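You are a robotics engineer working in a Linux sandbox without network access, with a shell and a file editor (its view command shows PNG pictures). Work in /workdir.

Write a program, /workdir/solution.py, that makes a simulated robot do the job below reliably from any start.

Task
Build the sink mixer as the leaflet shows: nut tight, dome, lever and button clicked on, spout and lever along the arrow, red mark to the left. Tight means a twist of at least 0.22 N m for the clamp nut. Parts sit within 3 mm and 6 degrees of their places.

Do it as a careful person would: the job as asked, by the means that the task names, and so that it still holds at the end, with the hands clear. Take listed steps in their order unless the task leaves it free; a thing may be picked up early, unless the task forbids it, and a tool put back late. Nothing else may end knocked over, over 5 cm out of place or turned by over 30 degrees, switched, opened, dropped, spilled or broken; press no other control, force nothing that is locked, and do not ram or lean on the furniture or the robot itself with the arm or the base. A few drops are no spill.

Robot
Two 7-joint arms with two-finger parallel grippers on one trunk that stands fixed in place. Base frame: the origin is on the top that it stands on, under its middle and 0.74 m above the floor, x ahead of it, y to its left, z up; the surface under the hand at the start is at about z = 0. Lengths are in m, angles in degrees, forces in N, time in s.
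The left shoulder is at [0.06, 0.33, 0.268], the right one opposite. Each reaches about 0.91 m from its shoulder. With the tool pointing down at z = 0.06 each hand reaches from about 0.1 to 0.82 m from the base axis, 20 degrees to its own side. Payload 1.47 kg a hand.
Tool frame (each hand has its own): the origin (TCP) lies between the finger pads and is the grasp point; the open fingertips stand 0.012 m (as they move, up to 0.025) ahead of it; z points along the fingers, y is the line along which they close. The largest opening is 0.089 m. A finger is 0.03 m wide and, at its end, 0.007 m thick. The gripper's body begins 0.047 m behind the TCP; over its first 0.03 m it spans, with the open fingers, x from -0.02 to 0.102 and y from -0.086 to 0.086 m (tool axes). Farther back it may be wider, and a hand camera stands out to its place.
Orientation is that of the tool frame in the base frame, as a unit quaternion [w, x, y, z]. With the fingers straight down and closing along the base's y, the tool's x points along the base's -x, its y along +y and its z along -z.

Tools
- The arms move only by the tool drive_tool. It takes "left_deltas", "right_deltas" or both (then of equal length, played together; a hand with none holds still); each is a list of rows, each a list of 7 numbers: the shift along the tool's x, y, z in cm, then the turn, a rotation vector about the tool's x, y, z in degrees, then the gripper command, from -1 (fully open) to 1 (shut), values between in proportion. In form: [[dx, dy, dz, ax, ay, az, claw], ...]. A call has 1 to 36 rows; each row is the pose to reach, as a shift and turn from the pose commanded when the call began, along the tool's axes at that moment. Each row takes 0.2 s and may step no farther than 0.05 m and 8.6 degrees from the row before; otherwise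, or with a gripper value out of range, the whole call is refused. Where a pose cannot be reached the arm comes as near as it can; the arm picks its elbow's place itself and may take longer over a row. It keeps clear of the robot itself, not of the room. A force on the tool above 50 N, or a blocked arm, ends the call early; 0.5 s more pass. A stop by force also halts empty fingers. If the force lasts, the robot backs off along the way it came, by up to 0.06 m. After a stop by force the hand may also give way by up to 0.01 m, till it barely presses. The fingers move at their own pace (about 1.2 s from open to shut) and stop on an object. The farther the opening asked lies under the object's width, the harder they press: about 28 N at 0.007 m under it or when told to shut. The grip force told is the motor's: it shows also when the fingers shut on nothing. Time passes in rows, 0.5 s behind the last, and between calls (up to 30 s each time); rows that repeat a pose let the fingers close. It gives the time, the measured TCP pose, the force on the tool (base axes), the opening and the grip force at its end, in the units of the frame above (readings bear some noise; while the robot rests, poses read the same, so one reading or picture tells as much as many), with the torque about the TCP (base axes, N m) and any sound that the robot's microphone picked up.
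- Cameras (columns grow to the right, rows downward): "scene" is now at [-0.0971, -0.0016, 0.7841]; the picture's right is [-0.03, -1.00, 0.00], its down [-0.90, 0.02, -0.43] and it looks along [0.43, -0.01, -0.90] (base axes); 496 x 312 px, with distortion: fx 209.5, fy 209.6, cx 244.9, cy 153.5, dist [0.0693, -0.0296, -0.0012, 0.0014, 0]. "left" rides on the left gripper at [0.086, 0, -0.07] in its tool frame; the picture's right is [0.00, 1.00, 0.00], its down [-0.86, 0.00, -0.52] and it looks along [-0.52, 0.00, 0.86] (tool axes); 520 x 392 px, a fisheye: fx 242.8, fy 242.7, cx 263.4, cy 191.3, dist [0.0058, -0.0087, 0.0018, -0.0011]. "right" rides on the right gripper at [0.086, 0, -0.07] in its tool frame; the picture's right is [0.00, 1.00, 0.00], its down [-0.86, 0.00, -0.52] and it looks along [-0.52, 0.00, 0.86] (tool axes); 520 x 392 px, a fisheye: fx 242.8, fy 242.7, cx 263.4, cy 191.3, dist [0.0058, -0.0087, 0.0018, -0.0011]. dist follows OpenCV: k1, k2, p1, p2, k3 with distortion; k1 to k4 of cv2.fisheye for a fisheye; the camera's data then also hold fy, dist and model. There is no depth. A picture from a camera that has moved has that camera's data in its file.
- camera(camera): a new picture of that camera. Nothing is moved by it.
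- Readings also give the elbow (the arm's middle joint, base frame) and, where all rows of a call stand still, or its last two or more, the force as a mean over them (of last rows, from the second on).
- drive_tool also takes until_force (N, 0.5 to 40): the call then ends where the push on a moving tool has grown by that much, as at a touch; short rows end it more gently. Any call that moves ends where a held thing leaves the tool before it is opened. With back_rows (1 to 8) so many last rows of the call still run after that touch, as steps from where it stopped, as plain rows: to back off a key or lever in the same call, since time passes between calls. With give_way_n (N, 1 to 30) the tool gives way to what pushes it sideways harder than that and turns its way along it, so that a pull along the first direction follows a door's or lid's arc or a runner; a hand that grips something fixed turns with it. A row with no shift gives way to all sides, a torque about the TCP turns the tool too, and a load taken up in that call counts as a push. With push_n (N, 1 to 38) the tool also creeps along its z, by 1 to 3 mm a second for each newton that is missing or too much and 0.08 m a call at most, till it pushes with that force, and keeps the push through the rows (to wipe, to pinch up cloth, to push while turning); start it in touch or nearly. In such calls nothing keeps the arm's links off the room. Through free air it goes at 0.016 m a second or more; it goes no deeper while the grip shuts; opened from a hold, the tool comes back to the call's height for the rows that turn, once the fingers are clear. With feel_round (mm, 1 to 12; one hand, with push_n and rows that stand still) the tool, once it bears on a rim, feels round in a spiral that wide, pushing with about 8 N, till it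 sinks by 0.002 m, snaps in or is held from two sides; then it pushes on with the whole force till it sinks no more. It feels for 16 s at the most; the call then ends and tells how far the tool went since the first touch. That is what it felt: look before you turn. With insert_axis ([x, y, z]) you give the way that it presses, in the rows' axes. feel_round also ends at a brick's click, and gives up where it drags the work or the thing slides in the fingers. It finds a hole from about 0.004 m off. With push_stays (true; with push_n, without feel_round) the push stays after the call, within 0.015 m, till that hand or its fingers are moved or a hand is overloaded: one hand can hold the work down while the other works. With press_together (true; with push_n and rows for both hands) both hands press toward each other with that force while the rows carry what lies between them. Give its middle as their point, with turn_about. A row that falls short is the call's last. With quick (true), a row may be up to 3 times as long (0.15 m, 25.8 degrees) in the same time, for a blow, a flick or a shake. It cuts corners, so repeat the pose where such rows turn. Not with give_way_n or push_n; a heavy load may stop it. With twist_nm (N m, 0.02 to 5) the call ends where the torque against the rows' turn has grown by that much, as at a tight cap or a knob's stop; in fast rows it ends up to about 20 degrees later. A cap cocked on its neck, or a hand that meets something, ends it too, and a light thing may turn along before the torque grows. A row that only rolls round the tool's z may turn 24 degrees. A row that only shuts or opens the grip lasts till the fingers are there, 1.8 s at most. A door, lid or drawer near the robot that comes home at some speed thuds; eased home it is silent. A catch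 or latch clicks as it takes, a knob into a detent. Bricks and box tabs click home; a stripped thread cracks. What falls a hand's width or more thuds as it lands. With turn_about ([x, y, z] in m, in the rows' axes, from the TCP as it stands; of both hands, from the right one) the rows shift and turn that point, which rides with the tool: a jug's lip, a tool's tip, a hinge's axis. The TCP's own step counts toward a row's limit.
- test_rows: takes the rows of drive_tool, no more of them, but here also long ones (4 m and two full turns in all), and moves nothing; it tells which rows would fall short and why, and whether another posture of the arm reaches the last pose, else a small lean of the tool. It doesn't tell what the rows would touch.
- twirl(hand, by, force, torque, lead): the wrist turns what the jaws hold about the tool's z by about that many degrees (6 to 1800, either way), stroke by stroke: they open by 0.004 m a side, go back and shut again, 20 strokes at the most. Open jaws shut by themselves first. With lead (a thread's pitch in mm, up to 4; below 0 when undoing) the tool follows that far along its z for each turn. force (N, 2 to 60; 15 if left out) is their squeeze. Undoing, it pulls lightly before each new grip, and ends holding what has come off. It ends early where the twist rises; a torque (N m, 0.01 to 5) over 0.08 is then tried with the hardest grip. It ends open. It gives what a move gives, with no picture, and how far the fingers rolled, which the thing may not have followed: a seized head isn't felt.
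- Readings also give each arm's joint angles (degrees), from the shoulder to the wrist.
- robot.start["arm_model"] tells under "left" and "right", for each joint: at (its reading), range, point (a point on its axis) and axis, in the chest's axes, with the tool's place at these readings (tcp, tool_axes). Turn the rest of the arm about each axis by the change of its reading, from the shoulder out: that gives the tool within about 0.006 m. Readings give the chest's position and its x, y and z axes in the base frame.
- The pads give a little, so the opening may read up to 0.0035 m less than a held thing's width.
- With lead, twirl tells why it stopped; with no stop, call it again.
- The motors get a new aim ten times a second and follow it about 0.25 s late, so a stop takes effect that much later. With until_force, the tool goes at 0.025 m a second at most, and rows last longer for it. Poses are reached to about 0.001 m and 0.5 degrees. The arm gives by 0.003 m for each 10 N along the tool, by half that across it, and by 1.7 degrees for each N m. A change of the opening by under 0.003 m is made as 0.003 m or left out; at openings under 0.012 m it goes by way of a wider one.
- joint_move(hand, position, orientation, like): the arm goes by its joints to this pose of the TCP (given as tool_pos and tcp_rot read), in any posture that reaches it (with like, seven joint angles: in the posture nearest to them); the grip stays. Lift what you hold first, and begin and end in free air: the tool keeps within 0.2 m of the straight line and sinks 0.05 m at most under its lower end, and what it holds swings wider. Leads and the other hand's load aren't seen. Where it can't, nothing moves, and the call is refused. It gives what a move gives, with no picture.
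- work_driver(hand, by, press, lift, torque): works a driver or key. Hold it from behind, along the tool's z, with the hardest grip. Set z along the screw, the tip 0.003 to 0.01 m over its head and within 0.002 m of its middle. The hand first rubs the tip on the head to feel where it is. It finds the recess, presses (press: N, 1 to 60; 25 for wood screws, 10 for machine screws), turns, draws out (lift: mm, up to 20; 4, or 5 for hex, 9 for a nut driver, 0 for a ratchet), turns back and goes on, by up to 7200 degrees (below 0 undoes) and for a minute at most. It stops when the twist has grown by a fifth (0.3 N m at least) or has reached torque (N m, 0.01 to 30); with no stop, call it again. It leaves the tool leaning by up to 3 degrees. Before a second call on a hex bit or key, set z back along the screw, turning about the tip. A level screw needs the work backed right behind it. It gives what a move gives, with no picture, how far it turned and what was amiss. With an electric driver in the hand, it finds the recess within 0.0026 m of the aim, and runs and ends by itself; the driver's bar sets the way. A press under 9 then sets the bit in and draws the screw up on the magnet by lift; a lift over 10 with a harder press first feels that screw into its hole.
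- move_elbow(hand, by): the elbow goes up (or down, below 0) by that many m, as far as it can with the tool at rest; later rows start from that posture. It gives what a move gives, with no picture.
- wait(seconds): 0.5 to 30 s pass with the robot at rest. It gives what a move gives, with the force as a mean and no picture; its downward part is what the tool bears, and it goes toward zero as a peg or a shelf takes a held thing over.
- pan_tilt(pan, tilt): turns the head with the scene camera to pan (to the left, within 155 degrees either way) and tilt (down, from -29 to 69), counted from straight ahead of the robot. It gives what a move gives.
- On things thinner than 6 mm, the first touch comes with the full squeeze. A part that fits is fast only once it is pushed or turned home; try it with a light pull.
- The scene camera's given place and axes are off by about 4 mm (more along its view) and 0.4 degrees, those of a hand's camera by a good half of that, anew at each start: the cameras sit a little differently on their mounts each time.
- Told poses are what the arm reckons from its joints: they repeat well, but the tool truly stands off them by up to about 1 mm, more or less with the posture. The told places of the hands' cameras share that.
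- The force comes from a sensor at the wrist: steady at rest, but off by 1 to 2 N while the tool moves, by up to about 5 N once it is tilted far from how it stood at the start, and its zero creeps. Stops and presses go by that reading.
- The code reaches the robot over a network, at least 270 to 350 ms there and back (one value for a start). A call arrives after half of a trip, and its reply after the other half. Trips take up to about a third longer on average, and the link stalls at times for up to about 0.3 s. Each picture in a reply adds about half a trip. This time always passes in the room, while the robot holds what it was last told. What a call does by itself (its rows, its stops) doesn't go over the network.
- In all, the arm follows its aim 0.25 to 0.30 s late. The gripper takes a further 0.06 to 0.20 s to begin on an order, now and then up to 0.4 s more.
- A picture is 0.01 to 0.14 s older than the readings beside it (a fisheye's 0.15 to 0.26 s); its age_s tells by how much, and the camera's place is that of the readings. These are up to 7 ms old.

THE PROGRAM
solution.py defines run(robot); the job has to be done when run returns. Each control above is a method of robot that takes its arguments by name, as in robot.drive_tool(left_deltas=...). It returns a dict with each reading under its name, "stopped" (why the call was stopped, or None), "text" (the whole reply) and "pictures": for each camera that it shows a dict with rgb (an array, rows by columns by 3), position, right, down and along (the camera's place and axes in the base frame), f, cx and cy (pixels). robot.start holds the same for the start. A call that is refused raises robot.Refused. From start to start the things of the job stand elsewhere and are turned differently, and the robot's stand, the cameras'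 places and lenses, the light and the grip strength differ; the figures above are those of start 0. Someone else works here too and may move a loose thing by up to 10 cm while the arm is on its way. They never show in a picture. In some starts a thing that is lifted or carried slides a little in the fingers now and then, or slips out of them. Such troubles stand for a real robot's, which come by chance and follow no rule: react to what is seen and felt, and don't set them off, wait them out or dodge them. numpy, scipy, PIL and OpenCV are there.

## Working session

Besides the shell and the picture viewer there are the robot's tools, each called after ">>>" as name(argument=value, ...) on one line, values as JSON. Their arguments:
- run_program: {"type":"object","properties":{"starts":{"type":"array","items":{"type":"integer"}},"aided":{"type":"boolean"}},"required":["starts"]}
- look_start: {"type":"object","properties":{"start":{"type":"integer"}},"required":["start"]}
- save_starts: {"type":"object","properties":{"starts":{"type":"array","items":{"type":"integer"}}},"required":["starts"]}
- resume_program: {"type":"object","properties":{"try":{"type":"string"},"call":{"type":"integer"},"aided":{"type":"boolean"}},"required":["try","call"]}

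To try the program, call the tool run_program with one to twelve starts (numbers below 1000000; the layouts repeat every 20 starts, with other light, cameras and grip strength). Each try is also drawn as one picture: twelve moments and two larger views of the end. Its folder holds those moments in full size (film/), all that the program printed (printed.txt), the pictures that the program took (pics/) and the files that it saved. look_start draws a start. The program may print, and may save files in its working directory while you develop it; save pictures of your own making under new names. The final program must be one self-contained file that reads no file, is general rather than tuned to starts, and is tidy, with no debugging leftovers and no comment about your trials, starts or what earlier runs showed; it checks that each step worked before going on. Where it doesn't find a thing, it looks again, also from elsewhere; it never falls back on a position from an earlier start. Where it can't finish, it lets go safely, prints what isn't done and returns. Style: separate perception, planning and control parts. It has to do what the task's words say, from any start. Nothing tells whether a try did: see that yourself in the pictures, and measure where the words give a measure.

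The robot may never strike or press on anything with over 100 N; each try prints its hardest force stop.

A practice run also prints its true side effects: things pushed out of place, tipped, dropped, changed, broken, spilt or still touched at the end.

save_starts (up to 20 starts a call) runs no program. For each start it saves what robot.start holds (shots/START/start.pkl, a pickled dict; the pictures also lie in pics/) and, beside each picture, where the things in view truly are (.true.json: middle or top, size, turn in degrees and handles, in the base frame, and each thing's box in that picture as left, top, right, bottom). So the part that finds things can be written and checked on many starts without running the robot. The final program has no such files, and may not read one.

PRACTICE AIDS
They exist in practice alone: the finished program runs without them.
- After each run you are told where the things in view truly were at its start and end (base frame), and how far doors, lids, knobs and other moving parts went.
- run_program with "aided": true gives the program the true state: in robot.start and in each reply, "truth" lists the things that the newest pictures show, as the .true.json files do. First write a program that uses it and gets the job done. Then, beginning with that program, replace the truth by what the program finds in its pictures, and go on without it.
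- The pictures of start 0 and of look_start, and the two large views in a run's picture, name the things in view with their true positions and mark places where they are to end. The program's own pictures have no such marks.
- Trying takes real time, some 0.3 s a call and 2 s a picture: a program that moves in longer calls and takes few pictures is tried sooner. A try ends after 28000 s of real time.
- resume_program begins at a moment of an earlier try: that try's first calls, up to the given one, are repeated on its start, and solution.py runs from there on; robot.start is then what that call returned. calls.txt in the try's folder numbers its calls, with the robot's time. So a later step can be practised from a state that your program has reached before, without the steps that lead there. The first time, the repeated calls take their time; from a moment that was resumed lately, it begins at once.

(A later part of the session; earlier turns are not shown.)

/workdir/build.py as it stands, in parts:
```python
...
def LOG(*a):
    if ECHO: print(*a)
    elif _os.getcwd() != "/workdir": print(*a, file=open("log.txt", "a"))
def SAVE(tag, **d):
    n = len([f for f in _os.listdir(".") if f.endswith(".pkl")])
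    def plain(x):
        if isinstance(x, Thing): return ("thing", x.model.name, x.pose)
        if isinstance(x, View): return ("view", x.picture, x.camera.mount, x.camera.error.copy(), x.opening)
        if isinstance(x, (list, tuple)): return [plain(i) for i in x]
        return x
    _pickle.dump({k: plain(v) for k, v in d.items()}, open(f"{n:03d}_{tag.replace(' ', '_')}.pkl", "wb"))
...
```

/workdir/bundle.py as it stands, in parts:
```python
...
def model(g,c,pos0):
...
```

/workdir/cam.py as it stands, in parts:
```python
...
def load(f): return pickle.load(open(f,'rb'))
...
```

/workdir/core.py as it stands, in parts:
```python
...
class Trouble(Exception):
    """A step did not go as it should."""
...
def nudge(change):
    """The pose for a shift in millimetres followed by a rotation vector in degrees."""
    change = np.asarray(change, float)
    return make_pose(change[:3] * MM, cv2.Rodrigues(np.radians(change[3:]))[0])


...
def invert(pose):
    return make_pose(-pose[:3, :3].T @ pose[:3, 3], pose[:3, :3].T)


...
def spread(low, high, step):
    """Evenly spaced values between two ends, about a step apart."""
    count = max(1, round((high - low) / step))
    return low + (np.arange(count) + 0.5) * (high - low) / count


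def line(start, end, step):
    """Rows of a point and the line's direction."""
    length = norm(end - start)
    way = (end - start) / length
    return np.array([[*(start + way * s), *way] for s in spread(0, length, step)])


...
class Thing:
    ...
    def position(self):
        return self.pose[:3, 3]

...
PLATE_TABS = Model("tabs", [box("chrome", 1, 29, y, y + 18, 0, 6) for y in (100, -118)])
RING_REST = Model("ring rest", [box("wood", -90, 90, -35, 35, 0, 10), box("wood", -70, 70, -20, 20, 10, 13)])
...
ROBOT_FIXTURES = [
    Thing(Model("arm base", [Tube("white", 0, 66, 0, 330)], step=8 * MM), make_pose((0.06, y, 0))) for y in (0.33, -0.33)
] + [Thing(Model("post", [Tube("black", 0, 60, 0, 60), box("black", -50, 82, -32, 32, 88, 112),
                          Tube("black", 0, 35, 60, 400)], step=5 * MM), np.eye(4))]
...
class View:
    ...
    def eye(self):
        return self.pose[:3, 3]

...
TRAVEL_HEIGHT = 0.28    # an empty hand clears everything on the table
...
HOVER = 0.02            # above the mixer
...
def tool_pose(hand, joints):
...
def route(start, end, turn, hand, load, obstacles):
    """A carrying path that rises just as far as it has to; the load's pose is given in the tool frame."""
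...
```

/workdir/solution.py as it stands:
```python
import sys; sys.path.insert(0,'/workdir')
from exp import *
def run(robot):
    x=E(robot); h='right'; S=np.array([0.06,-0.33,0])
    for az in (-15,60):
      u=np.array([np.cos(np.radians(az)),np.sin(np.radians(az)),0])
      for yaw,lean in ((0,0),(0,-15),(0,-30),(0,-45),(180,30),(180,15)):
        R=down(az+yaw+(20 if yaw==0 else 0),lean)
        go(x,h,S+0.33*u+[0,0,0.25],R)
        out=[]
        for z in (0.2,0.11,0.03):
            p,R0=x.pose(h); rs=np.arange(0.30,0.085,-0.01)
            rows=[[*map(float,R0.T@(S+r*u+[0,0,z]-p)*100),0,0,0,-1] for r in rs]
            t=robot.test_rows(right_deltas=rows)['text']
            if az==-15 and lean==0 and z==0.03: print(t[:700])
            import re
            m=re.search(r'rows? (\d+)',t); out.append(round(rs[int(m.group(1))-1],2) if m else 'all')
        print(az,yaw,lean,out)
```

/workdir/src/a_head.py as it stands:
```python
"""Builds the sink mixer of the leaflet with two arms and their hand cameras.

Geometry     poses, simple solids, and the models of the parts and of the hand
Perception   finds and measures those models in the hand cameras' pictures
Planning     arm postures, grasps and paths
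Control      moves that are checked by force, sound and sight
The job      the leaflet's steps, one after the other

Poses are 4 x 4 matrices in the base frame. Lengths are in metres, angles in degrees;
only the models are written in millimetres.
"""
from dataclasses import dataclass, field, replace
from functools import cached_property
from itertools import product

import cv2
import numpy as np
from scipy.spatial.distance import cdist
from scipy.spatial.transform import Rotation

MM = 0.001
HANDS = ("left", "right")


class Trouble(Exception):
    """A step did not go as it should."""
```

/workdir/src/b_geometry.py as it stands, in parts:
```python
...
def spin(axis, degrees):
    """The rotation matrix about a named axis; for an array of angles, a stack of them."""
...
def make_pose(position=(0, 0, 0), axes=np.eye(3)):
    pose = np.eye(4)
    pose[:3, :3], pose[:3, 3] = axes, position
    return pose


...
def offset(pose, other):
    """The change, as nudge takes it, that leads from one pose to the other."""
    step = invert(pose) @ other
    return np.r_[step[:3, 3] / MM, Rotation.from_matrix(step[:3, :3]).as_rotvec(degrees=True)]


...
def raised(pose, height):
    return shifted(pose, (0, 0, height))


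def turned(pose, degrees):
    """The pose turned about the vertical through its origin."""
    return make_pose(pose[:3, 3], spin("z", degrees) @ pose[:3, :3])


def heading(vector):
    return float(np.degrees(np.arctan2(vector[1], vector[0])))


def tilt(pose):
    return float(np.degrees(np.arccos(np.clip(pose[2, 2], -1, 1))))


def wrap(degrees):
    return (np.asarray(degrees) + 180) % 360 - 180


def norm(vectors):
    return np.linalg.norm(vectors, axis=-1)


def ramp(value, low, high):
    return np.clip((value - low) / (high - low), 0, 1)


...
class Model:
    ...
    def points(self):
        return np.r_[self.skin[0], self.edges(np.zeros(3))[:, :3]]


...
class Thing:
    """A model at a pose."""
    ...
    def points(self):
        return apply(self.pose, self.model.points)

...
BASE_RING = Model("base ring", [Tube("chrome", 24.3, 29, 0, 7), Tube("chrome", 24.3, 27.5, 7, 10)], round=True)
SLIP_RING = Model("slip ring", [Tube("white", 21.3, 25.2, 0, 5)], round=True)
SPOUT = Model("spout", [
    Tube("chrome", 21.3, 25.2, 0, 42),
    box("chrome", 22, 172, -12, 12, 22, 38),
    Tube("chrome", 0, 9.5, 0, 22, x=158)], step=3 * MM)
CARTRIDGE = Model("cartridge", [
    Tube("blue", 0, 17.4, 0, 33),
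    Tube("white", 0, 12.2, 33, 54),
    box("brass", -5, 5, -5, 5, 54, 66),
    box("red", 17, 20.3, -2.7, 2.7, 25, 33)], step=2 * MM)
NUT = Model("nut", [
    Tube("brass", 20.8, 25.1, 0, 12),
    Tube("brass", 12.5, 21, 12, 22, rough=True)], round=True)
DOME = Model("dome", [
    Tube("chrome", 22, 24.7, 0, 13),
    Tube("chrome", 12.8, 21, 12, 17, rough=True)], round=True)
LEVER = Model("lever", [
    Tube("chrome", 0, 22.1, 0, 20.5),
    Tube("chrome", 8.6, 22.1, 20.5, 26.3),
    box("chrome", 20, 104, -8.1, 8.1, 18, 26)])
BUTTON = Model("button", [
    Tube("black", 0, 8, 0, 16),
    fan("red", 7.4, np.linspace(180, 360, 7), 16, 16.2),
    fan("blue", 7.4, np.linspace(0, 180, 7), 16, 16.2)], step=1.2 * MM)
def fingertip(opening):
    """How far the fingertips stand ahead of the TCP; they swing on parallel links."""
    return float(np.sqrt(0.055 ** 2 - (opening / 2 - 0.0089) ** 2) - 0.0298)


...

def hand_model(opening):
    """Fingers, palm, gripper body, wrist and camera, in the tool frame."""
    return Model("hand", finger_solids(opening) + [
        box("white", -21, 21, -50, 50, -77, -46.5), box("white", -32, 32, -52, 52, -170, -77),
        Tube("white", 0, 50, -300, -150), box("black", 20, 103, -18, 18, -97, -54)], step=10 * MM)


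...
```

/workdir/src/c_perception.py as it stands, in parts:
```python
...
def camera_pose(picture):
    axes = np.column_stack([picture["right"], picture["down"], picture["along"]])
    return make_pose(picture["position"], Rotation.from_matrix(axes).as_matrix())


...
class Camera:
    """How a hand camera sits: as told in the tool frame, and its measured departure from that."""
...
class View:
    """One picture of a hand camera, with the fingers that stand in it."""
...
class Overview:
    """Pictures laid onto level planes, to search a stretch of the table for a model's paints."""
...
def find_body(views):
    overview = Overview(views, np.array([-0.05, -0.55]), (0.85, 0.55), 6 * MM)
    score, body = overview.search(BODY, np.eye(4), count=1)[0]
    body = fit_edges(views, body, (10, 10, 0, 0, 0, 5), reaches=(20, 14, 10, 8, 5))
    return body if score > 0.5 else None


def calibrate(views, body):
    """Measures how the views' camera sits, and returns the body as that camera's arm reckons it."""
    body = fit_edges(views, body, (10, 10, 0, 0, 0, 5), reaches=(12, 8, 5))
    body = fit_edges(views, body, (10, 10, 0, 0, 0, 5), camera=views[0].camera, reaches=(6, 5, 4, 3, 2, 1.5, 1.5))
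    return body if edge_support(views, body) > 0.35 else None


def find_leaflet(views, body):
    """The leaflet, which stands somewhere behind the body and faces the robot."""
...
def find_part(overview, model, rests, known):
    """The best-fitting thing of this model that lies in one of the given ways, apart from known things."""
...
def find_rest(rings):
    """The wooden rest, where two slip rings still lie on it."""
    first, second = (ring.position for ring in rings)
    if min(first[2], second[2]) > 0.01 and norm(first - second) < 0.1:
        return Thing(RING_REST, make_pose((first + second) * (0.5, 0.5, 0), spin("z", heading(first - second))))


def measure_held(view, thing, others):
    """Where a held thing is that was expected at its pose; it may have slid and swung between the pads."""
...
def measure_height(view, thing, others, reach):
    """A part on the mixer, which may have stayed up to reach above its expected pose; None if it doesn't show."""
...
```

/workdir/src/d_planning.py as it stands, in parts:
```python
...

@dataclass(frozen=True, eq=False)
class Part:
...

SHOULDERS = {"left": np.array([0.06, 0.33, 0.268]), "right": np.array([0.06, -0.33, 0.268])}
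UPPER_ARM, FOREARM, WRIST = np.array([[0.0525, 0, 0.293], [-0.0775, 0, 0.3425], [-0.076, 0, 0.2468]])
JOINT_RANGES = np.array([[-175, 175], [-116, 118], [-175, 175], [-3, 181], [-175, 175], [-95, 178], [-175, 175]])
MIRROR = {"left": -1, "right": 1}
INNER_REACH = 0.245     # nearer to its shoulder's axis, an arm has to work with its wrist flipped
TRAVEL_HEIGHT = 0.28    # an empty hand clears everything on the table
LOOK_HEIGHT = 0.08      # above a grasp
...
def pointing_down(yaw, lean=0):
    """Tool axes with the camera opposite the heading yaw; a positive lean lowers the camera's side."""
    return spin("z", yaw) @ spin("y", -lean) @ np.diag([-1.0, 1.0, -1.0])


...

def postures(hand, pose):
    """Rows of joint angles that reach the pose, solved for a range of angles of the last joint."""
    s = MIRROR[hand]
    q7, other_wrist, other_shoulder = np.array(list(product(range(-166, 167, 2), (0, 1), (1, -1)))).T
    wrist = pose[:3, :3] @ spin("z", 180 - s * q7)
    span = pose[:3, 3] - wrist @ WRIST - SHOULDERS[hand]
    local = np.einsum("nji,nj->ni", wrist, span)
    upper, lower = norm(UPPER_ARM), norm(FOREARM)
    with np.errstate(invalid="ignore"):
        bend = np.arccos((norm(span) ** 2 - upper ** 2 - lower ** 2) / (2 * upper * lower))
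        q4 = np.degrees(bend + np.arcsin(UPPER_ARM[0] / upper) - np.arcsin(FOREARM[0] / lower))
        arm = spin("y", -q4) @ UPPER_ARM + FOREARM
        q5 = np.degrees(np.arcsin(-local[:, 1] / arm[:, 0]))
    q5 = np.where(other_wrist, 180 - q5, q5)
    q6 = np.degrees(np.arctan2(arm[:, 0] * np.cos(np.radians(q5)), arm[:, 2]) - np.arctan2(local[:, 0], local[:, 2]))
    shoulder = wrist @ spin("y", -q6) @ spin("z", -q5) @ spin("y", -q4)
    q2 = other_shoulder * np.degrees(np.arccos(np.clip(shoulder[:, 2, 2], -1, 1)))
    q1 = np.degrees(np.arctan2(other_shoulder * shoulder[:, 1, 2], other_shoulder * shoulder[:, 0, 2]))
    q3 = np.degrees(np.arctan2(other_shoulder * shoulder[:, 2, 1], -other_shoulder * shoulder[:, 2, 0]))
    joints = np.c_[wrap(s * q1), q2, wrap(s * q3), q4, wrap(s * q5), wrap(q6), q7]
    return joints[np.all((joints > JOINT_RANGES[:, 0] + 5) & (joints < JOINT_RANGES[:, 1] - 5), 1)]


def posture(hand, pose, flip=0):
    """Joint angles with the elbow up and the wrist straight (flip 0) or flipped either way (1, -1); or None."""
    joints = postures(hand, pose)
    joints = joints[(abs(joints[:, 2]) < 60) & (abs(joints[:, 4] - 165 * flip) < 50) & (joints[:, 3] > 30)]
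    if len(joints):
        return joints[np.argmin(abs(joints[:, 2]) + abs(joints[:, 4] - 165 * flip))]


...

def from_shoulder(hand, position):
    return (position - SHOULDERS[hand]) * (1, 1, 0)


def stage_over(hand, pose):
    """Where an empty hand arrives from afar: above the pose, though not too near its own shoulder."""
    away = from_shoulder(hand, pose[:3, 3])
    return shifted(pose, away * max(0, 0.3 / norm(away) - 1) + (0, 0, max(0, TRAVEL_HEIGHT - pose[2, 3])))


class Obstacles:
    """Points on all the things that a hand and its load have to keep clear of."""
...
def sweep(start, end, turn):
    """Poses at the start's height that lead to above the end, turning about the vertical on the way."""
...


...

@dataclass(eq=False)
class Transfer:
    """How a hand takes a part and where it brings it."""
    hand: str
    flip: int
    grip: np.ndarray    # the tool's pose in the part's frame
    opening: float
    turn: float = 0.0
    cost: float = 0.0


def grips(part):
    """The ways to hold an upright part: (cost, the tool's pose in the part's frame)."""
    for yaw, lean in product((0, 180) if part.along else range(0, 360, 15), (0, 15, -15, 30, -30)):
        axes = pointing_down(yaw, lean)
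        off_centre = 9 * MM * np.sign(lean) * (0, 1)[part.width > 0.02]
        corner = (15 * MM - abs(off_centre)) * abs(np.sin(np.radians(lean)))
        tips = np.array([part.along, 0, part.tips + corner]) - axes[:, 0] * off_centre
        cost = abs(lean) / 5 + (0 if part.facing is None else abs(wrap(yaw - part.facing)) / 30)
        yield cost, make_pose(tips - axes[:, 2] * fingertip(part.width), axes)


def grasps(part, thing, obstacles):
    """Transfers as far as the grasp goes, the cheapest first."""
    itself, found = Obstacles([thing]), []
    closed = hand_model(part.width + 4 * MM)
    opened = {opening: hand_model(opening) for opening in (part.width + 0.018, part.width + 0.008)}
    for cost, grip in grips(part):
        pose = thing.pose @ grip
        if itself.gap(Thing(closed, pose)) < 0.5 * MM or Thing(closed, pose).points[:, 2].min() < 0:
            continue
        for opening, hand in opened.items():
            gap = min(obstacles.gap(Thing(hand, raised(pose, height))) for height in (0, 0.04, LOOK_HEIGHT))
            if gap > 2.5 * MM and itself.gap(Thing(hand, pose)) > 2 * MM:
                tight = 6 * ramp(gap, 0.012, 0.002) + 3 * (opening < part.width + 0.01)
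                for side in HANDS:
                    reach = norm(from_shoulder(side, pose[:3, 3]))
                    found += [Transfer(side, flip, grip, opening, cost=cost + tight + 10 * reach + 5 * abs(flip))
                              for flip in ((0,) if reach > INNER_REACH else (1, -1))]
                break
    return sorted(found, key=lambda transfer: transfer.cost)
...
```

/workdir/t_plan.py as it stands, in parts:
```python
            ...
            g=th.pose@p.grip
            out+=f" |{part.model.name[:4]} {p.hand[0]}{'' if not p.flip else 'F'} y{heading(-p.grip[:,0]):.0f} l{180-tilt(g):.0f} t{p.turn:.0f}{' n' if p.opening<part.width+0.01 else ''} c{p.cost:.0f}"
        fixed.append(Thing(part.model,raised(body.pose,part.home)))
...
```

>>> run_program(starts=[3])

```text
start 3: the program ran to its end; ended at 45 s after 48 calls; force stops 0; side effects: none; picture: runs/035_start3/film.png
truly, at the start (base frame, m): base ring middle [0.159, 0.249, 0.005], turned -26.0 degrees; slip ring middle [0.32, 0.301, 0.021], turned -84.0 degrees; swivel spout middle [0.416, 0.165, 0.021], turned -180.0 degrees; slip ring middle [0.33, 0.211, 0.021], turned -84.0 degrees; tap cartridge middle [0.112, -0.07, 0.033], turned -9.0 degrees; clamp nut middle [0.188, -0.357, 0.011], turned -125.0 degrees; dome cover middle [0.327, 0.103, 0.008], turned -161.0 degrees; tap lever middle [0.335, -0.354, 0.014], turned -11.0 degrees; index button middle [0.32, -0.222, 0.008], turned 60.0 degrees; ring rest middle [0.325, 0.256, 0.012], turned -84.0 degrees; mixer leaflet middle [0.611, -0.04, 0.133], turned -88.0 degrees
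truly, at the end (base frame, m): base ring middle [0.159, 0.249, 0.005], turned -26.0 degrees; slip ring middle [0.32, 0.301, 0.021], turned -84.0 degrees; swivel spout middle [0.416, 0.165, 0.021], turned -180.0 degrees; slip ring middle [0.33, 0.211, 0.021], turned -84.0 degrees; tap cartridge middle [0.112, -0.07, 0.033], turned -9.0 degrees; clamp nut middle [0.188, -0.357, 0.011], turned -125.0 degrees; dome cover middle [0.327, 0.103, 0.008], turned -161.0 degrees; tap lever middle [0.335, -0.354, 0.014], turned -11.0 degrees; index button middle [0.32, -0.222, 0.008], turned 60.0 degrees; ring rest middle [0.325, 0.256, 0.012], turned -84.0 degrees; mixer leaflet middle [0.611, -0.04, 0.133], turned -88.0 degrees
right hand would fall short: row 11, 12, 13, 14, 15, 16, 17, 18, 19, 20, 21, 22 (row 11: joint 4 at its end (1 is at the shoulder); short by 0.009 m and 0.0 degrees; no clear posture reaches the last pose from here)
-15 0 0 [np.float64(0.17), np.float64(0.16), np.float64(0.2)]
-15 0 -15 [np.float64(0.13), np.float64(0.14), np.float64(0.15)]
-15 0 -30 [np.float64(0.1), np.float64(0.11), np.float64(0.12)]
-15 0 -45 ['all', np.float64(0.09), np.float64(0.1)]
go right [-15.  -2.   0. 115.   0.  97.   0.] [0.5, -2.1, -15.3, 114.8, -0.2, 97.3, 0.5] 4.9 None
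-15 180 30 ['all', 'all', 'all']
-15 180 15 [np.float64(0.09), np.float64(0.09), np.float64(0.11)]
60 0 0 [np.float64(0.15), np.float64(0.16), np.float64(0.2)]
60 0 -15 [np.float64(0.13), np.float64(0.14), np.float64(0.14)]
60 0 -30 [np.float64(0.09), np.float64(0.11), np.float64(0.11)]
60 0 -45 ['all', 'all', 'all']
60 180 30 ['all', 'all', 'all']
60 180 15 [np.float64(0.09), np.float64(0.09), np.float64(0.1)]
```

```bash
cd /workdir && grep -rhoE "stopped[^|]{0,140}" runs/0[12]*/printed.txt | sed 's/[0-9.]\+/N/g' | sort | uniq -c | sort -rn | head -12; grep -rh "left the\|leaves\|slipp" runs/0[12]*/printed.txt | head -3 | cut -c1-400
python3 - <<'E'
s=open('src/d_planning.py').read()
a=s.index('@dataclass(frozen=True'); b=s.index('SHOULDERS =')
s=s[:a]+'''@dataclass(frozen=True)
class Hold:
    """A place where a part can be held."""
    width: float            # between the pads
    tips: float             # height of the fingertips on the part
    along: float = 0.0      # how far out on its arm; there the pads have to lie along the arm
    cost: float = 0.0


@dataclass(frozen=True, eq=False)
class Part:
    """One step of the leaflet. Heights are those of the part's underside above the table."""
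    model: Model
    holds: tuple
    seat: float             # where it comes to rest on the mixer
    home: float             # where it ends once it is fastened
    facing: float = None    # the hand's heading, from the part's, that shows the camera most
    slides: bool = False    # it slides down the column by itself
    press: float = None     # the opening of the fingertips that click it home


PARTS = (
    Part(BASE_RING, (Hold(0.058, 0.001),), 0.030, 0.030, slides=True),
    Part(SLIP_RING, (Hold(0.050, 0.001),), 0.0855, 0.0855, slides=True),
    Part(SPOUT, (Hold(0.024, 0.016, along=0.06),), 0.0905, 0.0905, facing=0),
    Part(SLIP_RING, (Hold(0.050, 0.001),), 0.1325, 0.1325, slides=True),
    Part(CARTRIDGE, (Hold(0.0244, 0.037),), 0.116, 0.116, facing=180),
    Part(NUT, (Hold(0.050, 0.003),), 0.145, 0.139),
    Part(DOME, (Hold(0.050, 0.001),), 0.1523, 0.151, press=0.028),
    Part(LEVER, (Hold(0.044, 0.005), Hold(0.016, 0.009, along=0.043, cost=8)), 0.170, 0.169, facing=0, press=0.026),
    Part(BUTTON, (Hold(0.016, 0.009),), 0.191, 0.189, press=0.0))

'''+s[b:]
s=s.replace('''JOINT_RANGES = np.array([[-175, 175], [-116, 118], [-175, 175], [-3, 181], [-175, 175], [-95, 178], [-175, 175]])
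''','''JOINT_RANGES = np.array([[-160, 160], [-110, 110], [-60, 60], [30, 174], [-80, 80], [0, 170], [-167, 167]])
''').replace('''INNER_REACH = 0.245     # nearer to its shoulder's axis, an arm has to work with its wrist flipped
''','')
a=s.index('def postures('); b=s.index('def from_shoulder')
s=s[:a]+'''def posture(hand, pose):
    """Joint angles that reach the pose with the elbow up and the wrist least twisted, or None."""
    s = MIRROR[hand]
    q7, back = np.array(list(product(range(-166, 167, 2), (1, -1)))).T
    wrist = pose[:3, :3] @ spin("z", 180 - s * q7)
    span = pose[:3, 3] - wrist @ WRIST - SHOULDERS[hand]
    local = np.einsum("nji,nj->ni", wrist, span)
    upper, lower = norm(UPPER_ARM), norm(FOREARM)
    with np.errstate(invalid="ignore"):
        bend = np.arccos((norm(span) ** 2 - upper ** 2 - lower ** 2) / (2 * upper * lower))
        q4 = np.degrees(bend + np.arcsin(UPPER_ARM[0] / upper) - np.arcsin(FOREARM[0] / lower))
        arm = spin("y", -q4) @ UPPER_ARM + FOREARM
        q5 = np.degrees(np.arcsin(-local[:, 1] / arm[:, 0]))
    q6 = np.degrees(np.arctan2(arm[:, 0] * np.cos(np.radians(q5)), arm[:, 2]) - np.arctan2(local[:, 0], local[:, 2]))
    shoulder = wrist @ spin("y", -q6) @ spin("z", -q5) @ spin("y", -q4)
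    q2 = back * np.degrees(np.arccos(np.clip(shoulder[:, 2, 2], -1, 1)))
    q1 = np.degrees(np.arctan2(back * shoulder[:, 1, 2], back * shoulder[:, 0, 2]))
    q3 = np.degrees(np.arctan2(back * shoulder[:, 2, 1], -back * shoulder[:, 2, 0]))
    joints = np.c_[s * q1, q2, s * q3, q4, s * q5, wrap(q6), q7]
    joints = joints[np.all((joints > JOINT_RANGES[:, 0]) & (joints < JOINT_RANGES[:, 1]), 1)]
    return joints[np.argmin(abs(joints[:, 2]) + abs(joints[:, 4]))] if len(joints) else None


def strain(hand, poses):
    """A cost for following the poses in turn; infinite if one is out of reach or the wrist would jump."""
    joints = [posture(hand, pose) for pose in poses]
    if any(row is None for row in joints) or abs(np.diff(joints, axis=0))[:, 4:].max() > 60:
        return np.inf
    worst = abs(np.array(joints)).max(0)
    return 4 * ramp(worst[6], 140, 167) + 3 * ramp(worst[3], 160, 174) + worst[4] / 20 + worst[2] / 30


'''+s[b:]
a=s.index('@dataclass(eq=False)\nclass Transfer')
s=s[:a]+'''@dataclass(eq=False)
class Transfer:
    """How a hand takes a part, and by how much it turns it on the way."""
    hand: str
    grip: np.ndarray        # the tool's pose in the part's frame
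    width: float
    opening: float
    cost: float
    turn: float = 0.0


def grips(part):
    """The ways to hold an upright part: (cost, width, the tool's pose in the part's frame)."""
    for hold in part.holds:
        for yaw, lean in product((0, 180) if hold.along else range(0, 360, 15), (0, 15, -15, 25, -30, -45)):
            axes = pointing_down(yaw, lean)
            off_centre = 0 if hold.along else 9 * MM * np.sign(lean)
            corner = (15 * MM - abs(off_centre)) * abs(np.sin(np.radians(lean)))
            tips = np.array([hold.along, 0, hold.tips + corner]) - axes[:, 0] * off_centre
            cost = hold.cost + abs(lean) / 5 + (0 if part.facing is None else abs(wrap(yaw - part.facing)) / 30)
            yield cost, hold.width, make_pose(tips - axes[:, 2] * fingertip(hold.width), axes)


def grasps(part, thing, obstacles):
    """Transfers as far as the grasp goes, the cheapest first."""
    itself, found = Obstacles([thing]), []
    for cost, width, grip in grips(part):
        pose = thing.pose @ grip
        closed = Thing(hand_model(width + 0.004), pose)
        if itself.gap(closed) < 0.5 * MM or closed.points[:, 2].min() < 0:
            continue
        for room, cramped in ((0.018, 0), (0.008, 3)):
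            hand = hand_model(width + room)
            gap = min(obstacles.gap(Thing(hand, raised(pose, height))) for height in (0, 0.04, LOOK_HEIGHT))
            if gap > 2.5 * MM and itself.gap(Thing(hand, pose)) > 2 * MM:
                for side in HANDS:
                    far = 6 * norm(from_shoulder(side, pose[:3, 3])) + 40 * max(0, MIRROR[side] * pose[1, 3] - 0.1)
                    found.append(Transfer(side, grip, width, width + room, cost + cramped + far + 6 * ramp(gap, 0.012, 0.002)))
                break
    return sorted(found, key=lambda transfer: transfer.cost)


def plan_transfer(part, thing, goal, obstacles, failed=()):
    """The cheapest way to bring the part to the goal pose, other than the failed grasps; or None."""
    needed = float(wrap(heading(goal[:, 0]) - heading(thing.pose[:, 0])))
    turns = (0, 45, -45, 90, -90) if part.model.round else (needed, needed - np.copysign(360, needed))
    best, least = None, np.inf
    for transfer in grasps(part, thing, obstacles):
        if transfer.cost >= least:
            break
        hand, grasp = transfer.hand, thing.pose @ transfer.grip
        if any(hand == other and abs(offset(grasp, pose)).max() < 25 for other, pose in failed):
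            continue
        for turn in turns:
            end = make_pose(goal[:3, 3], turned(thing.pose, turn)[:3, :3]) @ transfer.grip
            path = [stage_over(hand, grasp), grasp, *sweep(raised(grasp, 0.04), end, turn)[::3], end, raised(end, 0.1)]
            cost = transfer.cost + abs(turn) / 90 + strain(hand, path)
            if cost < least and obstacles.gap(Thing(hand_model(transfer.width + 0.01), end)) > 2 * MM:
                best, least = replace(transfer, turn=turn, cost=cost), cost
    return best


'''
open('src/d_planning.py','w').write(s)
s=open('src/b_geometry.py').read()
s=s.replace('def hand_model(','@cache\ndef hand_model(')
open('src/b_geometry.py','w').write(s)
s=open('src/a_head.py').read()
s=s.replace("import cached_property","import cache, cached_property")
open('src/a_head.py','w').write(s)
s=open('t_plan.py').read()
s=s.replace("{'' if not p.flip else 'F'}","").replace("part.width","p.width").replace("l{180-tilt(g):.0f}","l{np.degrees(np.arcsin(-g[2,0])):.0f}")
open('t_plan.py','w').write(s)
E
python3 build.py; python3 t_plan.py
```

```text
      1 stopped: the twist at the wrist rose to the torque asked for']
      1 stopped: the twist at the wrist rose to the torque asked for
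 0 |base l y150 l25 t0 c10 |slip l y-90 l-0 t0 c4 |spou l y-0 l-0 t87 c4 |slip l y-90 l-0 t0 c3 |cart r y180 l-0 t80 c6 |nut r y-120 l-0 t0 c5 |dome l y-105 l-0 t0 c6 |leve r y-0 l-0 t16 c3 |butt r y-30 l-0 t-108 c6 21s
 1 |base l y60 l-0 t0 c3 |slip r y90 l-0 t0 c8 |spou l y-0 l-0 t-81 c4 |slip l y-90 l-0 t0 c3 |cart r y165 l-0 t189 c7 |nut r y90 l25 t45 c8 |dome r y-105 l15 t0 c6 |leve r y-0 l-0 t-75 c4 |butt r y-30 l-0 t93 c4 25s
 2 |base l y105 l-0 t0 c4 |slip l y-90 l-0 t0 c4 |spou l y-0 l-0 t-155 c5 |slip l y-90 l-0 t0 c7 |cart l y180 l-0 t3 c7 |nut r y-45 l-0 t0 c3 |dome l y-0 l-0 t0 c3 |leve r y-0 l-0 t10 c4 |butt r y-30 l-0 t-95 c5 19s
 3 |base r y-75 l-0 t0 c10 |slip l y-90 l-0 t0 c5 |spou r y-0 l-0 t90 c8 |slip l y-90 l-0 t0 c3 |cart r y105 l-0 t-81 c12 |nut r y15 l25 t0 c11 |dome l y150 l-0 t0 c3 |leve r y-0 l-0 t-79 c4 |butt r y-15 l-0 t-150 c5 19s
 5 |base l y105 l-0 t0 c3 |slip l y-45 l25 t0 c12 |spou l y-0 l-0 t72 c5 |slip l y-75 l25 t0 c9 |cart l y180 l-0 t1 c7 |nut r y-165 l15 t0 c8 |dome NONE |leve r y-0 l-0 t-164 c13 |butt r y180 l-0 t52 c3 24s
 6 |base r y165 l-0 t0 c4 |slip l y-75 l15 t0 c9 |spou l y-0 l-0 t-98 c5 |slip l y-90 l-0 t90 c5 |cart l y-165 l-0 t-164 c9 |nut r y-75 l25 t0 c9 |dome l y135 l-0 t0 c4 |leve r y-0 l-0 t-111 c4 |butt r y-0 l15 t20 c6 24s
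 7 |base l y-60 l-0 t0 c3 |slip r y-90 l-0 t-45 c8 |spou l y-0 l-0 t-102 c5 |slip l y-90 l-0 t0 c3 |cart l y-120 l25 t54 c18 |nut r y15 l15 t0 c5 |dome r y-120 l15 t0 c7 |leve r y15 l-0 t-28 c5 |butt r y75 l15 t97 c7 21s
 9 |base l y-90 l-0 t0 c3 |slip l y-90 l-0 t0 c3 |spou l y-0 l-0 t19 c4 |slip l y-90 l-0 t90 c5 |cart l y-150 l-0 t-52 c8 |nut r y120 l15 t0 c7 |dome r y-75 l-0 t45 c3 |leve r y30 l-0 t169 c8 |butt r y-30 l-0 t-93 c5 20s
12 |base r y-120 l-0 t0 c3 |slip l y-90 l-0 t0 c3 |spou l y-0 l-0 t112 c5 |slip l y-90 l-0 t0 c3 |cart l y-165 l-0 t-154 c6 |nut r y-15 l15 t0 c6 |dome r y135 l-0 t0 c3 |leve r y-0 l-0 t90 c4 |butt r y-45 l15 t-93 c8 18s
13 |base r y165 l-0 t0 c6 |slip l y90 l-0 t0 c3 |spou l y-0 l-0 t-99 c4 |slip l y-90 l-0 t0 c4 |cart NONE |nut l y165 l-0 t-45 c9 |dome r y-75 l-0 t0 c3 |leve l y30 l-0 t154 c9 |butt r y90 l15 t68 c7 19s
16 |base l y-15 l-0 t0 c3 |slip l y-90 l-0 t0 c5 |spou l y-0 l-0 t-81 c4 |slip l y-90 l-0 t0 c2 |cart r y180 l-0 t108 c5 |nut r y-135 l15 t0 c6 |dome r y-75 l-0 t0 c4 |leve r y15 l-0 t150 c5 |butt r y-15 l-0 t34 c4 14s
19 |base r y-165 l-0 t0 c3 |slip l y45 l15 t0 c9 |spou l y-0 l-0 t-114 c5 |slip l y30 l25 t0 c12 |cart r y180 l-0 t255 c6 |nut l y150 l15 t0 c7 |dome r y150 l-0 t0 c2 |leve r y-0 l-0 t-99 c5 |butt r y180 l-0 t125 c5 16s
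 4 |base r y-75 l25 t0 c9 |slip l y30 l15 t-45 c9 |spou l y-0 l-0 t-80 c5 |slip l y-30 l15 t0 c8 |cart l y180 l-0 t-208 c6 |nut r y-105 l25 t45 c10 |dome r y60 l25 t0 c8 |leve r y-0 l-0 t-121 c4 |butt r y165 l15 t172 c10 23s
```

```bash
cd /workdir && cat > src/e_control.py <<'E'
# ======================================================================================
# Control
# ======================================================================================

WIDEST = 0.0887         # the opening of a gripper


class Dropped(Trouble):
    """The held part has left the fingers."""


class Arm:
    """One arm with its gripper, camera, wrist sensor and the microphone."""

    def __init__(self, robot, hand):
        self.robot, self.hand, self.reading = robot, hand, dict(robot.start)
        self.camera = Camera(invert(self.pose) @ camera_pose(robot.start["pictures"][hand]))
        self.claw = -1.0
        self.load = None        # the held thing, with its pose in the tool frame
        self.load_width = 0.0
        self.clicks = 0

    def read(self, name):
        return np.array(self.reading[f"{self.hand}_{name}"], float)

    @property
    def pose(self):
        return make_pose(self.read("tool_pos"), Rotation.from_quat(np.roll(self.read("tcp_rot"), -1)).as_matrix())

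    @property
    def opening(self):
        return float(self.read("width"))

    @property
    def carried(self):
        return Thing(self.load.model, self.pose @ self.load.pose)

    def call(self, control, **arguments):
        """Calls a control of the robot and returns why that stopped early, if it did."""
        reply = getattr(self.robot, control)(**arguments)
        self.reading.update(reply)
        self.clicks += any("snap" in row or "click" in row for row in reply["text"].split("\n") if "heard" in row)
        LOG("  ", self.hand[0], control[:5], self.reading["clock"], self.read("tool_pos") * 1000, "w", self.opening, "F", self.read("wrist_force"), {k: v for k, v in arguments.items() if k[-6:] != "deltas" and k not in ("hand", "position", "orientation", "like")} or "", [r[:230] for r in reply["text"].split("\n") if r and not r.startswith(("left_", "right_", "clock", "chest", "head "))] or "")
        if self.load and self.opening < self.load_width - 0.005:
            name, self.load = self.load.model.name, None
            raise Dropped(f"the {name} slipped out of the fingers")
        return reply.get("stopped")

    def look(self):
        return View(self.robot.camera(camera=self.hand)["pictures"][self.hand], self.camera, self.opening)

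    def rows(self, poses, **options):
        rows = [[*(offset(self.pose, pose) * (0.1, 0.1, 0.1, 1, 1, 1)).tolist(), self.claw] for pose in poses]
        return self.call("drive_tool", **{f"{self.hand}_deltas": rows}, **options)

    def drive(self, path, step, **options):
        """Follows the path in rows of at most this step; returns why it stopped early, if it did."""
        poses = [self.pose]
        for pose in path:
            start, change = poses[-1], offset(poses[-1], pose)
            count = int(max(norm(change[:3]) * MM / step, norm(change[3:]) / 7.5)) + 1
            poses += [start @ nudge(change * (index + 1) / count) for index in range(count)]
        for first in range(1, len(poses), 22):
            batch = poses[first:first + 22]
            if stopped := self.rows(batch + batch[-1:], **options):
                return stopped
            miss = offset(self.pose, batch[-1])
            if norm(miss[:3]) > 5 or norm(miss[3:]) > 1.5:
                raise Trouble(f"the {self.hand} arm could not reach where it had to go")

    def move(self, *path, step=0.035):
        if stopped := self.drive(path, step):
            raise Trouble(f"the {self.hand} arm was stopped: {stopped}")

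    def align(self, pose):
        """Moves to a pose as exactly as the arm can."""
        for _ in range(3):
            self.move(pose, step=0.02)
            if norm(offset(self.pose, pose)[:3]) < 0.35:
                break

    def creep(self, pose, step=0.003):
        """Moves slowly to the pose or to a touch; tells whether it got there."""
        return not self.drive([pose], step, until_force=5)

    def rise(self, height):
        if self.pose[2, 3] < height - MM:
            self.move(raised(self.pose, height - self.pose[2, 3]))

    def swing(self, joints):
        """Goes to a posture through free air, in halves where the whole way is refused."""
        pose, now = tool_pose(self.hand, joints), self.read("joint angles")
        turn = np.roll(Rotation.from_matrix(pose[:3, :3]).as_quat(), 1)
        try:
            stopped = self.call("joint_move", hand=self.hand, position=pose[:3, 3].tolist(),
                                orientation=turn.tolist(), like=joints.tolist())
        except self.robot.Refused:
            if abs(joints - now).max() < 10:
                raise Trouble(f"the {self.hand} arm found no way to its next posture") from None
            self.swing((now + joints) / 2)
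            return self.swing(joints)
        if stopped:
            raise Trouble(f"the {self.hand} arm was stopped: {stopped}")

    def travel(self, pose):
        """Takes the empty hand to a pose by way of the travelling height."""
        joints = posture(self.hand, stage_over(self.hand, pose))
        if joints is None:
            raise Trouble(f"a pose is beyond the {self.hand} arm's reach")
        if self.pose[2, 3] < TRAVEL_HEIGHT - 0.01:
            self.move(raised(self.pose, max(0, 0.1 - self.pose[2, 3])), stage_over(self.hand, self.pose))
        self.swing(joints)
        if norm(self.pose[:3, 3] - pose[:3, 3]) > 0.01:
            self.move(pose)

    def open(self, opening):
        self.load = None
        claw = float(np.clip(1 - 2 * opening / WIDEST, -1, 1))
        if claw != self.claw:
            self.claw = claw
            self.rows([self.pose])

    def grasp(self, thing, width):
        """Shuts the fingers on the thing, which they centre between them."""
        self.open(0)
        if abs(self.opening - width) > 0.004:
            self.open(width + 0.012)
            raise Trouble(f"the fingers did not shut on the {thing.model.name}")
        pose = invert(self.pose) @ thing.pose
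        pose[1, 3] = 0
        self.load, self.load_width = Thing(thing.model, pose), self.opening

    def downward(self):
        return (-self.pose[2, :3]).tolist()

    def feel(self):
        """Feels round with the held part, which bears on a rim, till it sinks in."""
        self.rows([self.pose] * 4, push_n=8, feel_round=3, insert_axis=self.downward())

    def wriggle(self, degrees):
        """Turns the held part about its axis under a light push."""
        about, pose = make_pose(self.carried.position), self.pose
        turns = [about @ make_pose(axes=spin("z", angle)) @ invert(about) @ pose for angle in spread(0, degrees, 1)]
        self.rows(turns + turns[-1:] * 3, push_n=5, insert_axis=self.downward())

    def press(self, limit):
        """Pushes straight down from a touch, a little harder each time, till it clicks or the force is at the limit."""
        clicks, start, depth = self.clicks, self.pose, 0.0
        free, push = self.read("wrist_force")[2], 0
        while self.clicks == clicks and push < limit and depth < 0.03:
            step = np.clip((limit - push) / 6, 0.6, 2.5) * MM
            depth += step
            if self.call("drive_tool", **{f"{self.hand}_deltas": [[0, 0, float(step) * 100, 0, 0, 0, self.claw]] * 2}):
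                break
            push = self.read("wrist_force")[2] - free
        self.move(raised(start, 0.004))

    def screw_tight(self, torque):
        """Turns what stands between the fingers clockwise; tells whether the twist rose to the torque."""
        for _ in range(6):
            stopped = self.call("twirl", hand=self.hand, by=360, force=20, torque=torque, lead=2)
            self.claw = float(1 - 2 * self.opening / WIDEST)
            if stopped:
                return "torque" in stopped
        return False


E
cat > src/f_job.py <<'E'
# ======================================================================================
# The job
# ======================================================================================

NUT_TORQUE = 0.33       # N m; the nut is tight from 0.22 on
PRESS_LIMIT = 43        # N
ATTEMPTS = 6
SURVEY = ((0.44, 0.27, 0), (0.34, 0.30, 90), (0.33, 0.22, 180), (0.30, 0.08, -90))  # x, y and heading, for the left


class Job:
    """What is known of the table, and the steps that build the mixer on it."""

    def __init__(self, robot):
        self.arms = {hand: Arm(robot, hand) for hand in HANDS}
        self.bodies = {}        # for each arm, the mixer's body as that arm reckons it
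        self.fixtures = list(ROBOT_FIXTURES)
        self.loose = {}         # parts on the table
        self.built = {}         # parts on the mixer, with their poses in the body's frame
        self.done = []
        self.surveys = 0

    def mixer(self, hand="left", without=None):
        body = self.bodies[hand]
        return [body] + [Thing(part.model, body.pose @ pose) for part, pose in self.built.items() if part is not without]

    def others(self, part, hand="left"):
        """Everything on the table but the part."""
        return self.mixer(hand, part) + self.fixtures + [thing for other, thing in self.loose.items() if other is not part]

    def use(self, hand):
        """One arm, with the other out of its way."""
        self.park(self.arms[HANDS[hand == "left"]])
        return self.arms[hand]

    def park(self, arm):
        pose = make_pose((0.3, -MIRROR[arm.hand] * 0.5, TRAVEL_HEIGHT + 0.04), pointing_down(-MIRROR[arm.hand] * 150))
        if norm(arm.pose[:3, 3] - pose[:3, 3]) > 0.02:
            arm.travel(pose)

    # Looking

    def survey(self):
        """Pictures of the whole table, from other places each time."""
        views, shift, swing = [], *((0, 0), (0.04, 35), (-0.02, -35))[self.surveys % 3]
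        self.surveys += 1
        for hand in HANDS:
            arm, side = self.use(hand), -MIRROR[hand]
            arm.open(WIDEST)
            for x, y, yaw in SURVEY:
                poses = [make_pose((x + shift, side * (y + shift), TRAVEL_HEIGHT), pointing_down(side * (yaw + swing + more)))
                         for more in (0, 20)]
                arm.travel(next(pose for pose in poses if posture(hand, pose) is not None))
                views.append(arm.look())
        return views

    def study(self):
        """Finds the body, measures both cameras against it, and finds what else is on the table."""
        views = []
        while not (body := views and find_body(views)):
            if self.surveys == 3:
                raise Trouble("the mixer's body was not found")
            views += self.survey()
        for hand in HANDS[::-1]:
            arm, close = self.use(hand), []
            first = heading(from_shoulder(hand, body.position)) - MIRROR[hand] * 45
            for quarter in range(4):
                pose = make_pose(body.position + (0, 0, 0.21), pointing_down(first - MIRROR[hand] * 90 * quarter))
                (arm.move if quarter else arm.travel)(pose)
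                close.append(arm.look())
            self.bodies[hand] = calibrate(close + [view for view in views if view.camera is arm.camera], body)
            if not self.bodies[hand]:
                raise Trouble(f"the {hand} camera could not measure the mixer's body")
            LOG("body", hand, self.bodies[hand].position * 1000, heading(self.bodies[hand].pose[:, 0]), arm.camera.error)
            views += close
        leaflet = find_leaflet(views, body)
        self.fixtures += [Thing(PLATE_TABS, self.bodies["left"].pose)] + ([leaflet] if leaflet else [])
        SAVE("study", views=views, bodies=list(self.bodies.values()), leaflet=leaflet)
        self.take_stock(views)

    def take_stock(self, views):
        """Finds the parts that are not on the mixer yet, the largest first."""
        overview = Overview(views, np.array([-0.1, -0.75]), (0.85, 0.75), 3 * MM, self.mixer() + self.fixtures)
        self.loose = {}
        for part in sorted(PARTS, key=lambda part: -len(part.model.points) * part.model.step ** 2):
            if part not in self.built and (thing := find_part(overview, part.model, self.rests(part), self.others(part))):
                self.loose[part] = thing
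                rings = [thing for thing in self.loose.values() if thing.model is SLIP_RING]
                if part.model is SLIP_RING and len(rings) == 2 and (rest := find_rest(rings)):
                    self.fixtures = [thing for thing in self.fixtures if thing.model is not RING_REST] + [rest]

    def rests(self, part):
        return [make_pose((0, 0, z)) for z in ((0.018, 0) if part.model is SLIP_RING else (0,))]

    def look_closely(self, arm, part):
        """Measures a part from just above where it was last seen; tells whether it is still there."""
        before, view = self.loose.pop(part), arm.look()
        middle = before.points[:, :2].mean(0)
        reach = norm(before.points[:, :2] - middle).max() + 0.12
        overview = Overview([view], middle - reach, middle + reach, 2.5 * MM, self.mixer(arm.hand))
        thing = find_part(overview, part.model, self.rests(part), self.others(part, arm.hand))
        SAVE("look " + part.model.name, view=view, thing=thing, before=before, others=self.others(part, arm.hand))
        if not thing:
            raise Trouble(f"the {part.model.name} is no longer where it was seen")
        self.loose[part] = thing
        change = offset(before.pose, thing.pose)
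        LOG("closely", part.model.name, change)
        return norm(change[:3]) < 6 and norm(change[3:]) < 12

    # Handling

    def goal(self, part, hand="left"):
        return raised(self.bodies[hand].pose, max(part.seat, 0.13) if part.slides else part.seat)

    def plan(self, part, failed):
        """How to bring the part to the mixer; the spout is swung aside if it is in the way."""
        def attempt():
            return plan_transfer(part, self.loose[part], self.goal(part), Obstacles(self.others(part)), failed)

        transfer, spout = attempt(), next((other for other in self.built if other.model is SPOUT), None)
        if spout and (not transfer or transfer.cost > 14):
            pose, side = self.built[spout], (invert(self.bodies["left"].pose) @ self.loose[part].pose)[1, 3]
            aside = -np.copysign(50, side)
            self.built[spout] = raised(make_pose(axes=spin("z", aside)), spout.home)
            freer, self.built[spout] = attempt(), pose
            if freer and (not transfer or freer.cost < transfer.cost - 4):
                self.swivel(spout, aside)
                transfer = freer
        if not transfer:
            raise Trouble(f"there is no room to grasp the {part.model.name}")
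        LOG("plan", part.model.name, transfer.hand, "yaw", round(heading(-(self.loose[part].pose @ transfer.grip)[:, 0])), "lean", round(np.degrees(np.arcsin(-transfer.grip[2, 0]))), "turn", round(transfer.turn), "cost", round(transfer.cost, 1))
        return transfer

    def fetch(self, part, failed):
        """Picks the part up and carries it over the mixer; returns the arm that holds it."""
        for _ in range(4):
            transfer = self.plan(part, failed)
            arm, thing = self.use(transfer.hand), self.loose[part]
            failed.append((arm.hand, thing.pose @ transfer.grip))
            arm.open(transfer.opening)
            arm.travel(raised(thing.pose @ transfer.grip, LOOK_HEIGHT))
            failed.pop()
            if self.look_closely(arm, part):
                break
        else:
            raise Trouble(f"the {part.model.name} does not stay where it is seen")
        end = make_pose(self.bodies[arm.hand].position, turned(thing.pose, transfer.turn)[:3, :3])
        thing = self.loose[part]
        grasp = thing.pose @ transfer.grip
        failed.append((arm.hand, grasp))
        arm.move(raised(grasp, thing.points[:, 2].max() - thing.position[2] - part.holds[0].tips + 0.012))
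        if not arm.creep(grasp, step=0.005) and arm.pose[2, 3] > grasp[2, 3] + 2 * MM:
            raise Trouble(f"the fingers met something on their way to the {part.model.name}")
        arm.grasp(thing, transfer.width)
        failed.pop()
        SAVE("grasp " + part.model.name, view=arm.look(), thing=arm.carried)
        del self.loose[part]
        end = raised(end, self.top(part) + HOVER) @ invert(arm.load.pose)
        turn = transfer.turn + float(wrap(heading(end[:, 0]) - heading(arm.pose[:, 0]) - transfer.turn))
        path = route(arm.pose, end, turn, hand_model(transfer.width), arm.load, Obstacles(self.others(part)))
        arm.move(*path, step=0.025)
        return arm

    def top(self, part):
        """The height of the mixer's highest point, without the part."""
        return max(thing.points[:, 2].max() for thing in self.mixer(without=part))

    def tool_for(self, arm, part, height):
        """The tool's pose that holds the part upright on the mixer's axis, turned as it has to go in."""
        body = self.bodies[arm.hand].pose
        yaw = heading((arm.carried.pose if part.model.round else body)[:, 0])
        return make_pose(np.r_[body[:2, 3], height], spin("z", yaw)) @ invert(arm.load.pose)

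    def aim(self, arm, part):
        """Measures the held part and the column in one picture, and brings the two into line."""
        for gap in (HOVER, 0.005):
            view, mixer = arm.look(), self.mixer(arm.hand)
            expected = Thing(part.model, view.tool @ arm.load.pose)
            held = measure_held(view, expected, mixer)
            SAVE("held " + part.model.name, view=view, expected=expected, thing=held, others=mixer)
            if not held:
                raise Trouble(f"the {part.model.name} does not show in the hand")
            arm.load = Thing(part.model, invert(view.tool) @ held.pose)
            arm.align(self.tool_for(arm, part, self.top(part) + gap / 2 + 0.002))

    def insert(self, arm, part):
        """Lowers the held part on to its seat, or as far as the hand can follow it, and lets go."""
        def short():
            return arm.carried.position[2] - depth

        self.aim(arm, part)
        obstacles, depth = Obstacles(self.mixer(arm.hand)), part.seat
        hand = hand_model(arm.load_width + 0.012)
        while part.slides and depth < 0.135 and obstacles.gap(Thing(hand, self.tool_for(arm, part, depth))) < 0.004:
            depth += 0.002
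        arm.creep(self.tool_for(arm, part, depth - 0.001), step=0.002)
        LOG("inserted", part.model.name, "short", round(short() * 1000, 1))
        if short() > 0.003:
            arm.feel()
            LOG("felt", round(short() * 1000, 1))
        for degrees in () if part.model.round else (6, -12):
            if short() > 0.003:
                arm.wriggle(degrees)
                LOG("wriggled", round(short() * 1000, 1))
        if short() > 0.003:
            raise Trouble(f"the {part.model.name} did not go on")
        self.built[part] = raised(np.eye(4), part.seat)
        arm.open(arm.load_width + 0.012)
        self.withdraw(arm)

    def withdraw(self, arm):
        arm.rise(self.top(None) + 0.04)

    def over_axis(self, arm, opening, height):
        """Brings the upright, empty hand on to the mixer's axis; returns its pose with the fingertips at this height."""
        body, yaw = self.bodies[arm.hand], heading(-arm.pose[:, 0])
        pose = make_pose(body.position + (0, 0, height + fingertip(opening)), pointing_down(yaw))
        arm.move(raised(pose, arm.pose[2, 3] - pose[2, 3]))
        arm.open(opening)
        return pose

    def fasten(self, arm, part, clicks):
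        """Screws the nut tight, or presses a part till it clicks."""
        if part.model is NUT:
            pose = self.over_axis(arm, 0.062, part.seat + 0.003)
            arm.move(raised(pose, 0.025))
            if not arm.creep(pose, step=0.005) or not arm.screw_tight(NUT_TORQUE):
                raise Trouble("the nut did not come tight")
            self.withdraw(arm)
        elif part.press is not None and arm.clicks == clicks:
            pose = self.over_axis(arm, part.press, part.seat + part.model.points[:, 2].max())
            arm.move(raised(pose, 0.008))
            arm.creep(raised(pose, -0.006), step=0.002)
            arm.press(PRESS_LIMIT)
            self.withdraw(arm)
            if arm.clicks == clicks:
                raise Trouble(f"the {part.model.name} did not click")
        self.built[part] = raised(np.eye(4), part.home)

    def check(self, arm, part):
        arm.open(WIDEST)
        view, mixer = arm.look(), self.mixer(arm.hand, part)
        expected = Thing(part.model, raised(self.bodies[arm.hand].pose, part.home))
        thing = measure_height(view, expected, mixer, max(0.01, self.top(part) - part.home))
        SAVE("check " + part.model.name, view=view, expected=expected, thing=thing, others=mixer)

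    def swivel(self, spout, yaw):
        """Swings the spout to this heading from the arrow."""
        now = heading(self.built[spout][:, 0])
        arm = self.use("left" if (now + yaw) / 2 < 0 else "right")
        body = self.bodies[arm.hand].pose
        grip = make_pose((0.14, 0, spout.home + 0.022 + fingertip(0.024)), pointing_down(180))
        arc = [turned(body, angle) @ grip for angle in np.linspace(now, yaw, 15)]
        arm.open(0.05)
        arm.travel(raised(arc[0], 0.04))
        arm.creep(arc[0], step=0.005)
        arm.grasp(Thing(SPOUT, body @ self.built[spout]), 0.024)
        arm.move(*arc)
        arm.open(0.05)
        self.built[spout] = raised(make_pose(axes=spin("z", yaw)), spout.home)
        self.withdraw(arm)

    def recover(self):
        for arm in self.arms.values():
            if arm.load:
                raise Trouble("holding")
            arm.rise(0.12)

    def build_in(self, part):
        failed = []
        for attempt in range(ATTEMPTS):
            try:
                if part not in self.loose:
                    self.take_stock(self.survey())
                if part not in self.loose:
                    raise Trouble(f"the {part.model.name} was not found")
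                arm = self.fetch(part, failed)
                clicks = arm.clicks
                self.insert(arm, part)
                self.fasten(arm, part, clicks)
                self.check(arm, part)
                self.done.append(part)
                return
            except Trouble as trouble:
                print(f"{trouble}; trying again")
                LOG("TROUBLE", trouble)
                if part in self.built or attempt > 2:
                    raise
                self.recover()

    def build(self):
        self.study()
        for part in PARTS:
            self.build_in(part)
        spout = PARTS[2]
        if abs(heading(self.built[spout][:, 0])) > 2:
            self.swivel(spout, 0)


def run(robot):
    job = Job(robot)
    try:
        job.build()
        for arm in job.arms.values():
            job.park(arm)
    except Trouble as trouble:
        print(f"Stopped: {trouble}")
    left = [part.model.name for part in PARTS if part not in job.done]
    print(f"Not done: {', '.join(left)}" if left else "The mixer is built.")
E
python3 build.py sol
```

```text
(no output)
```

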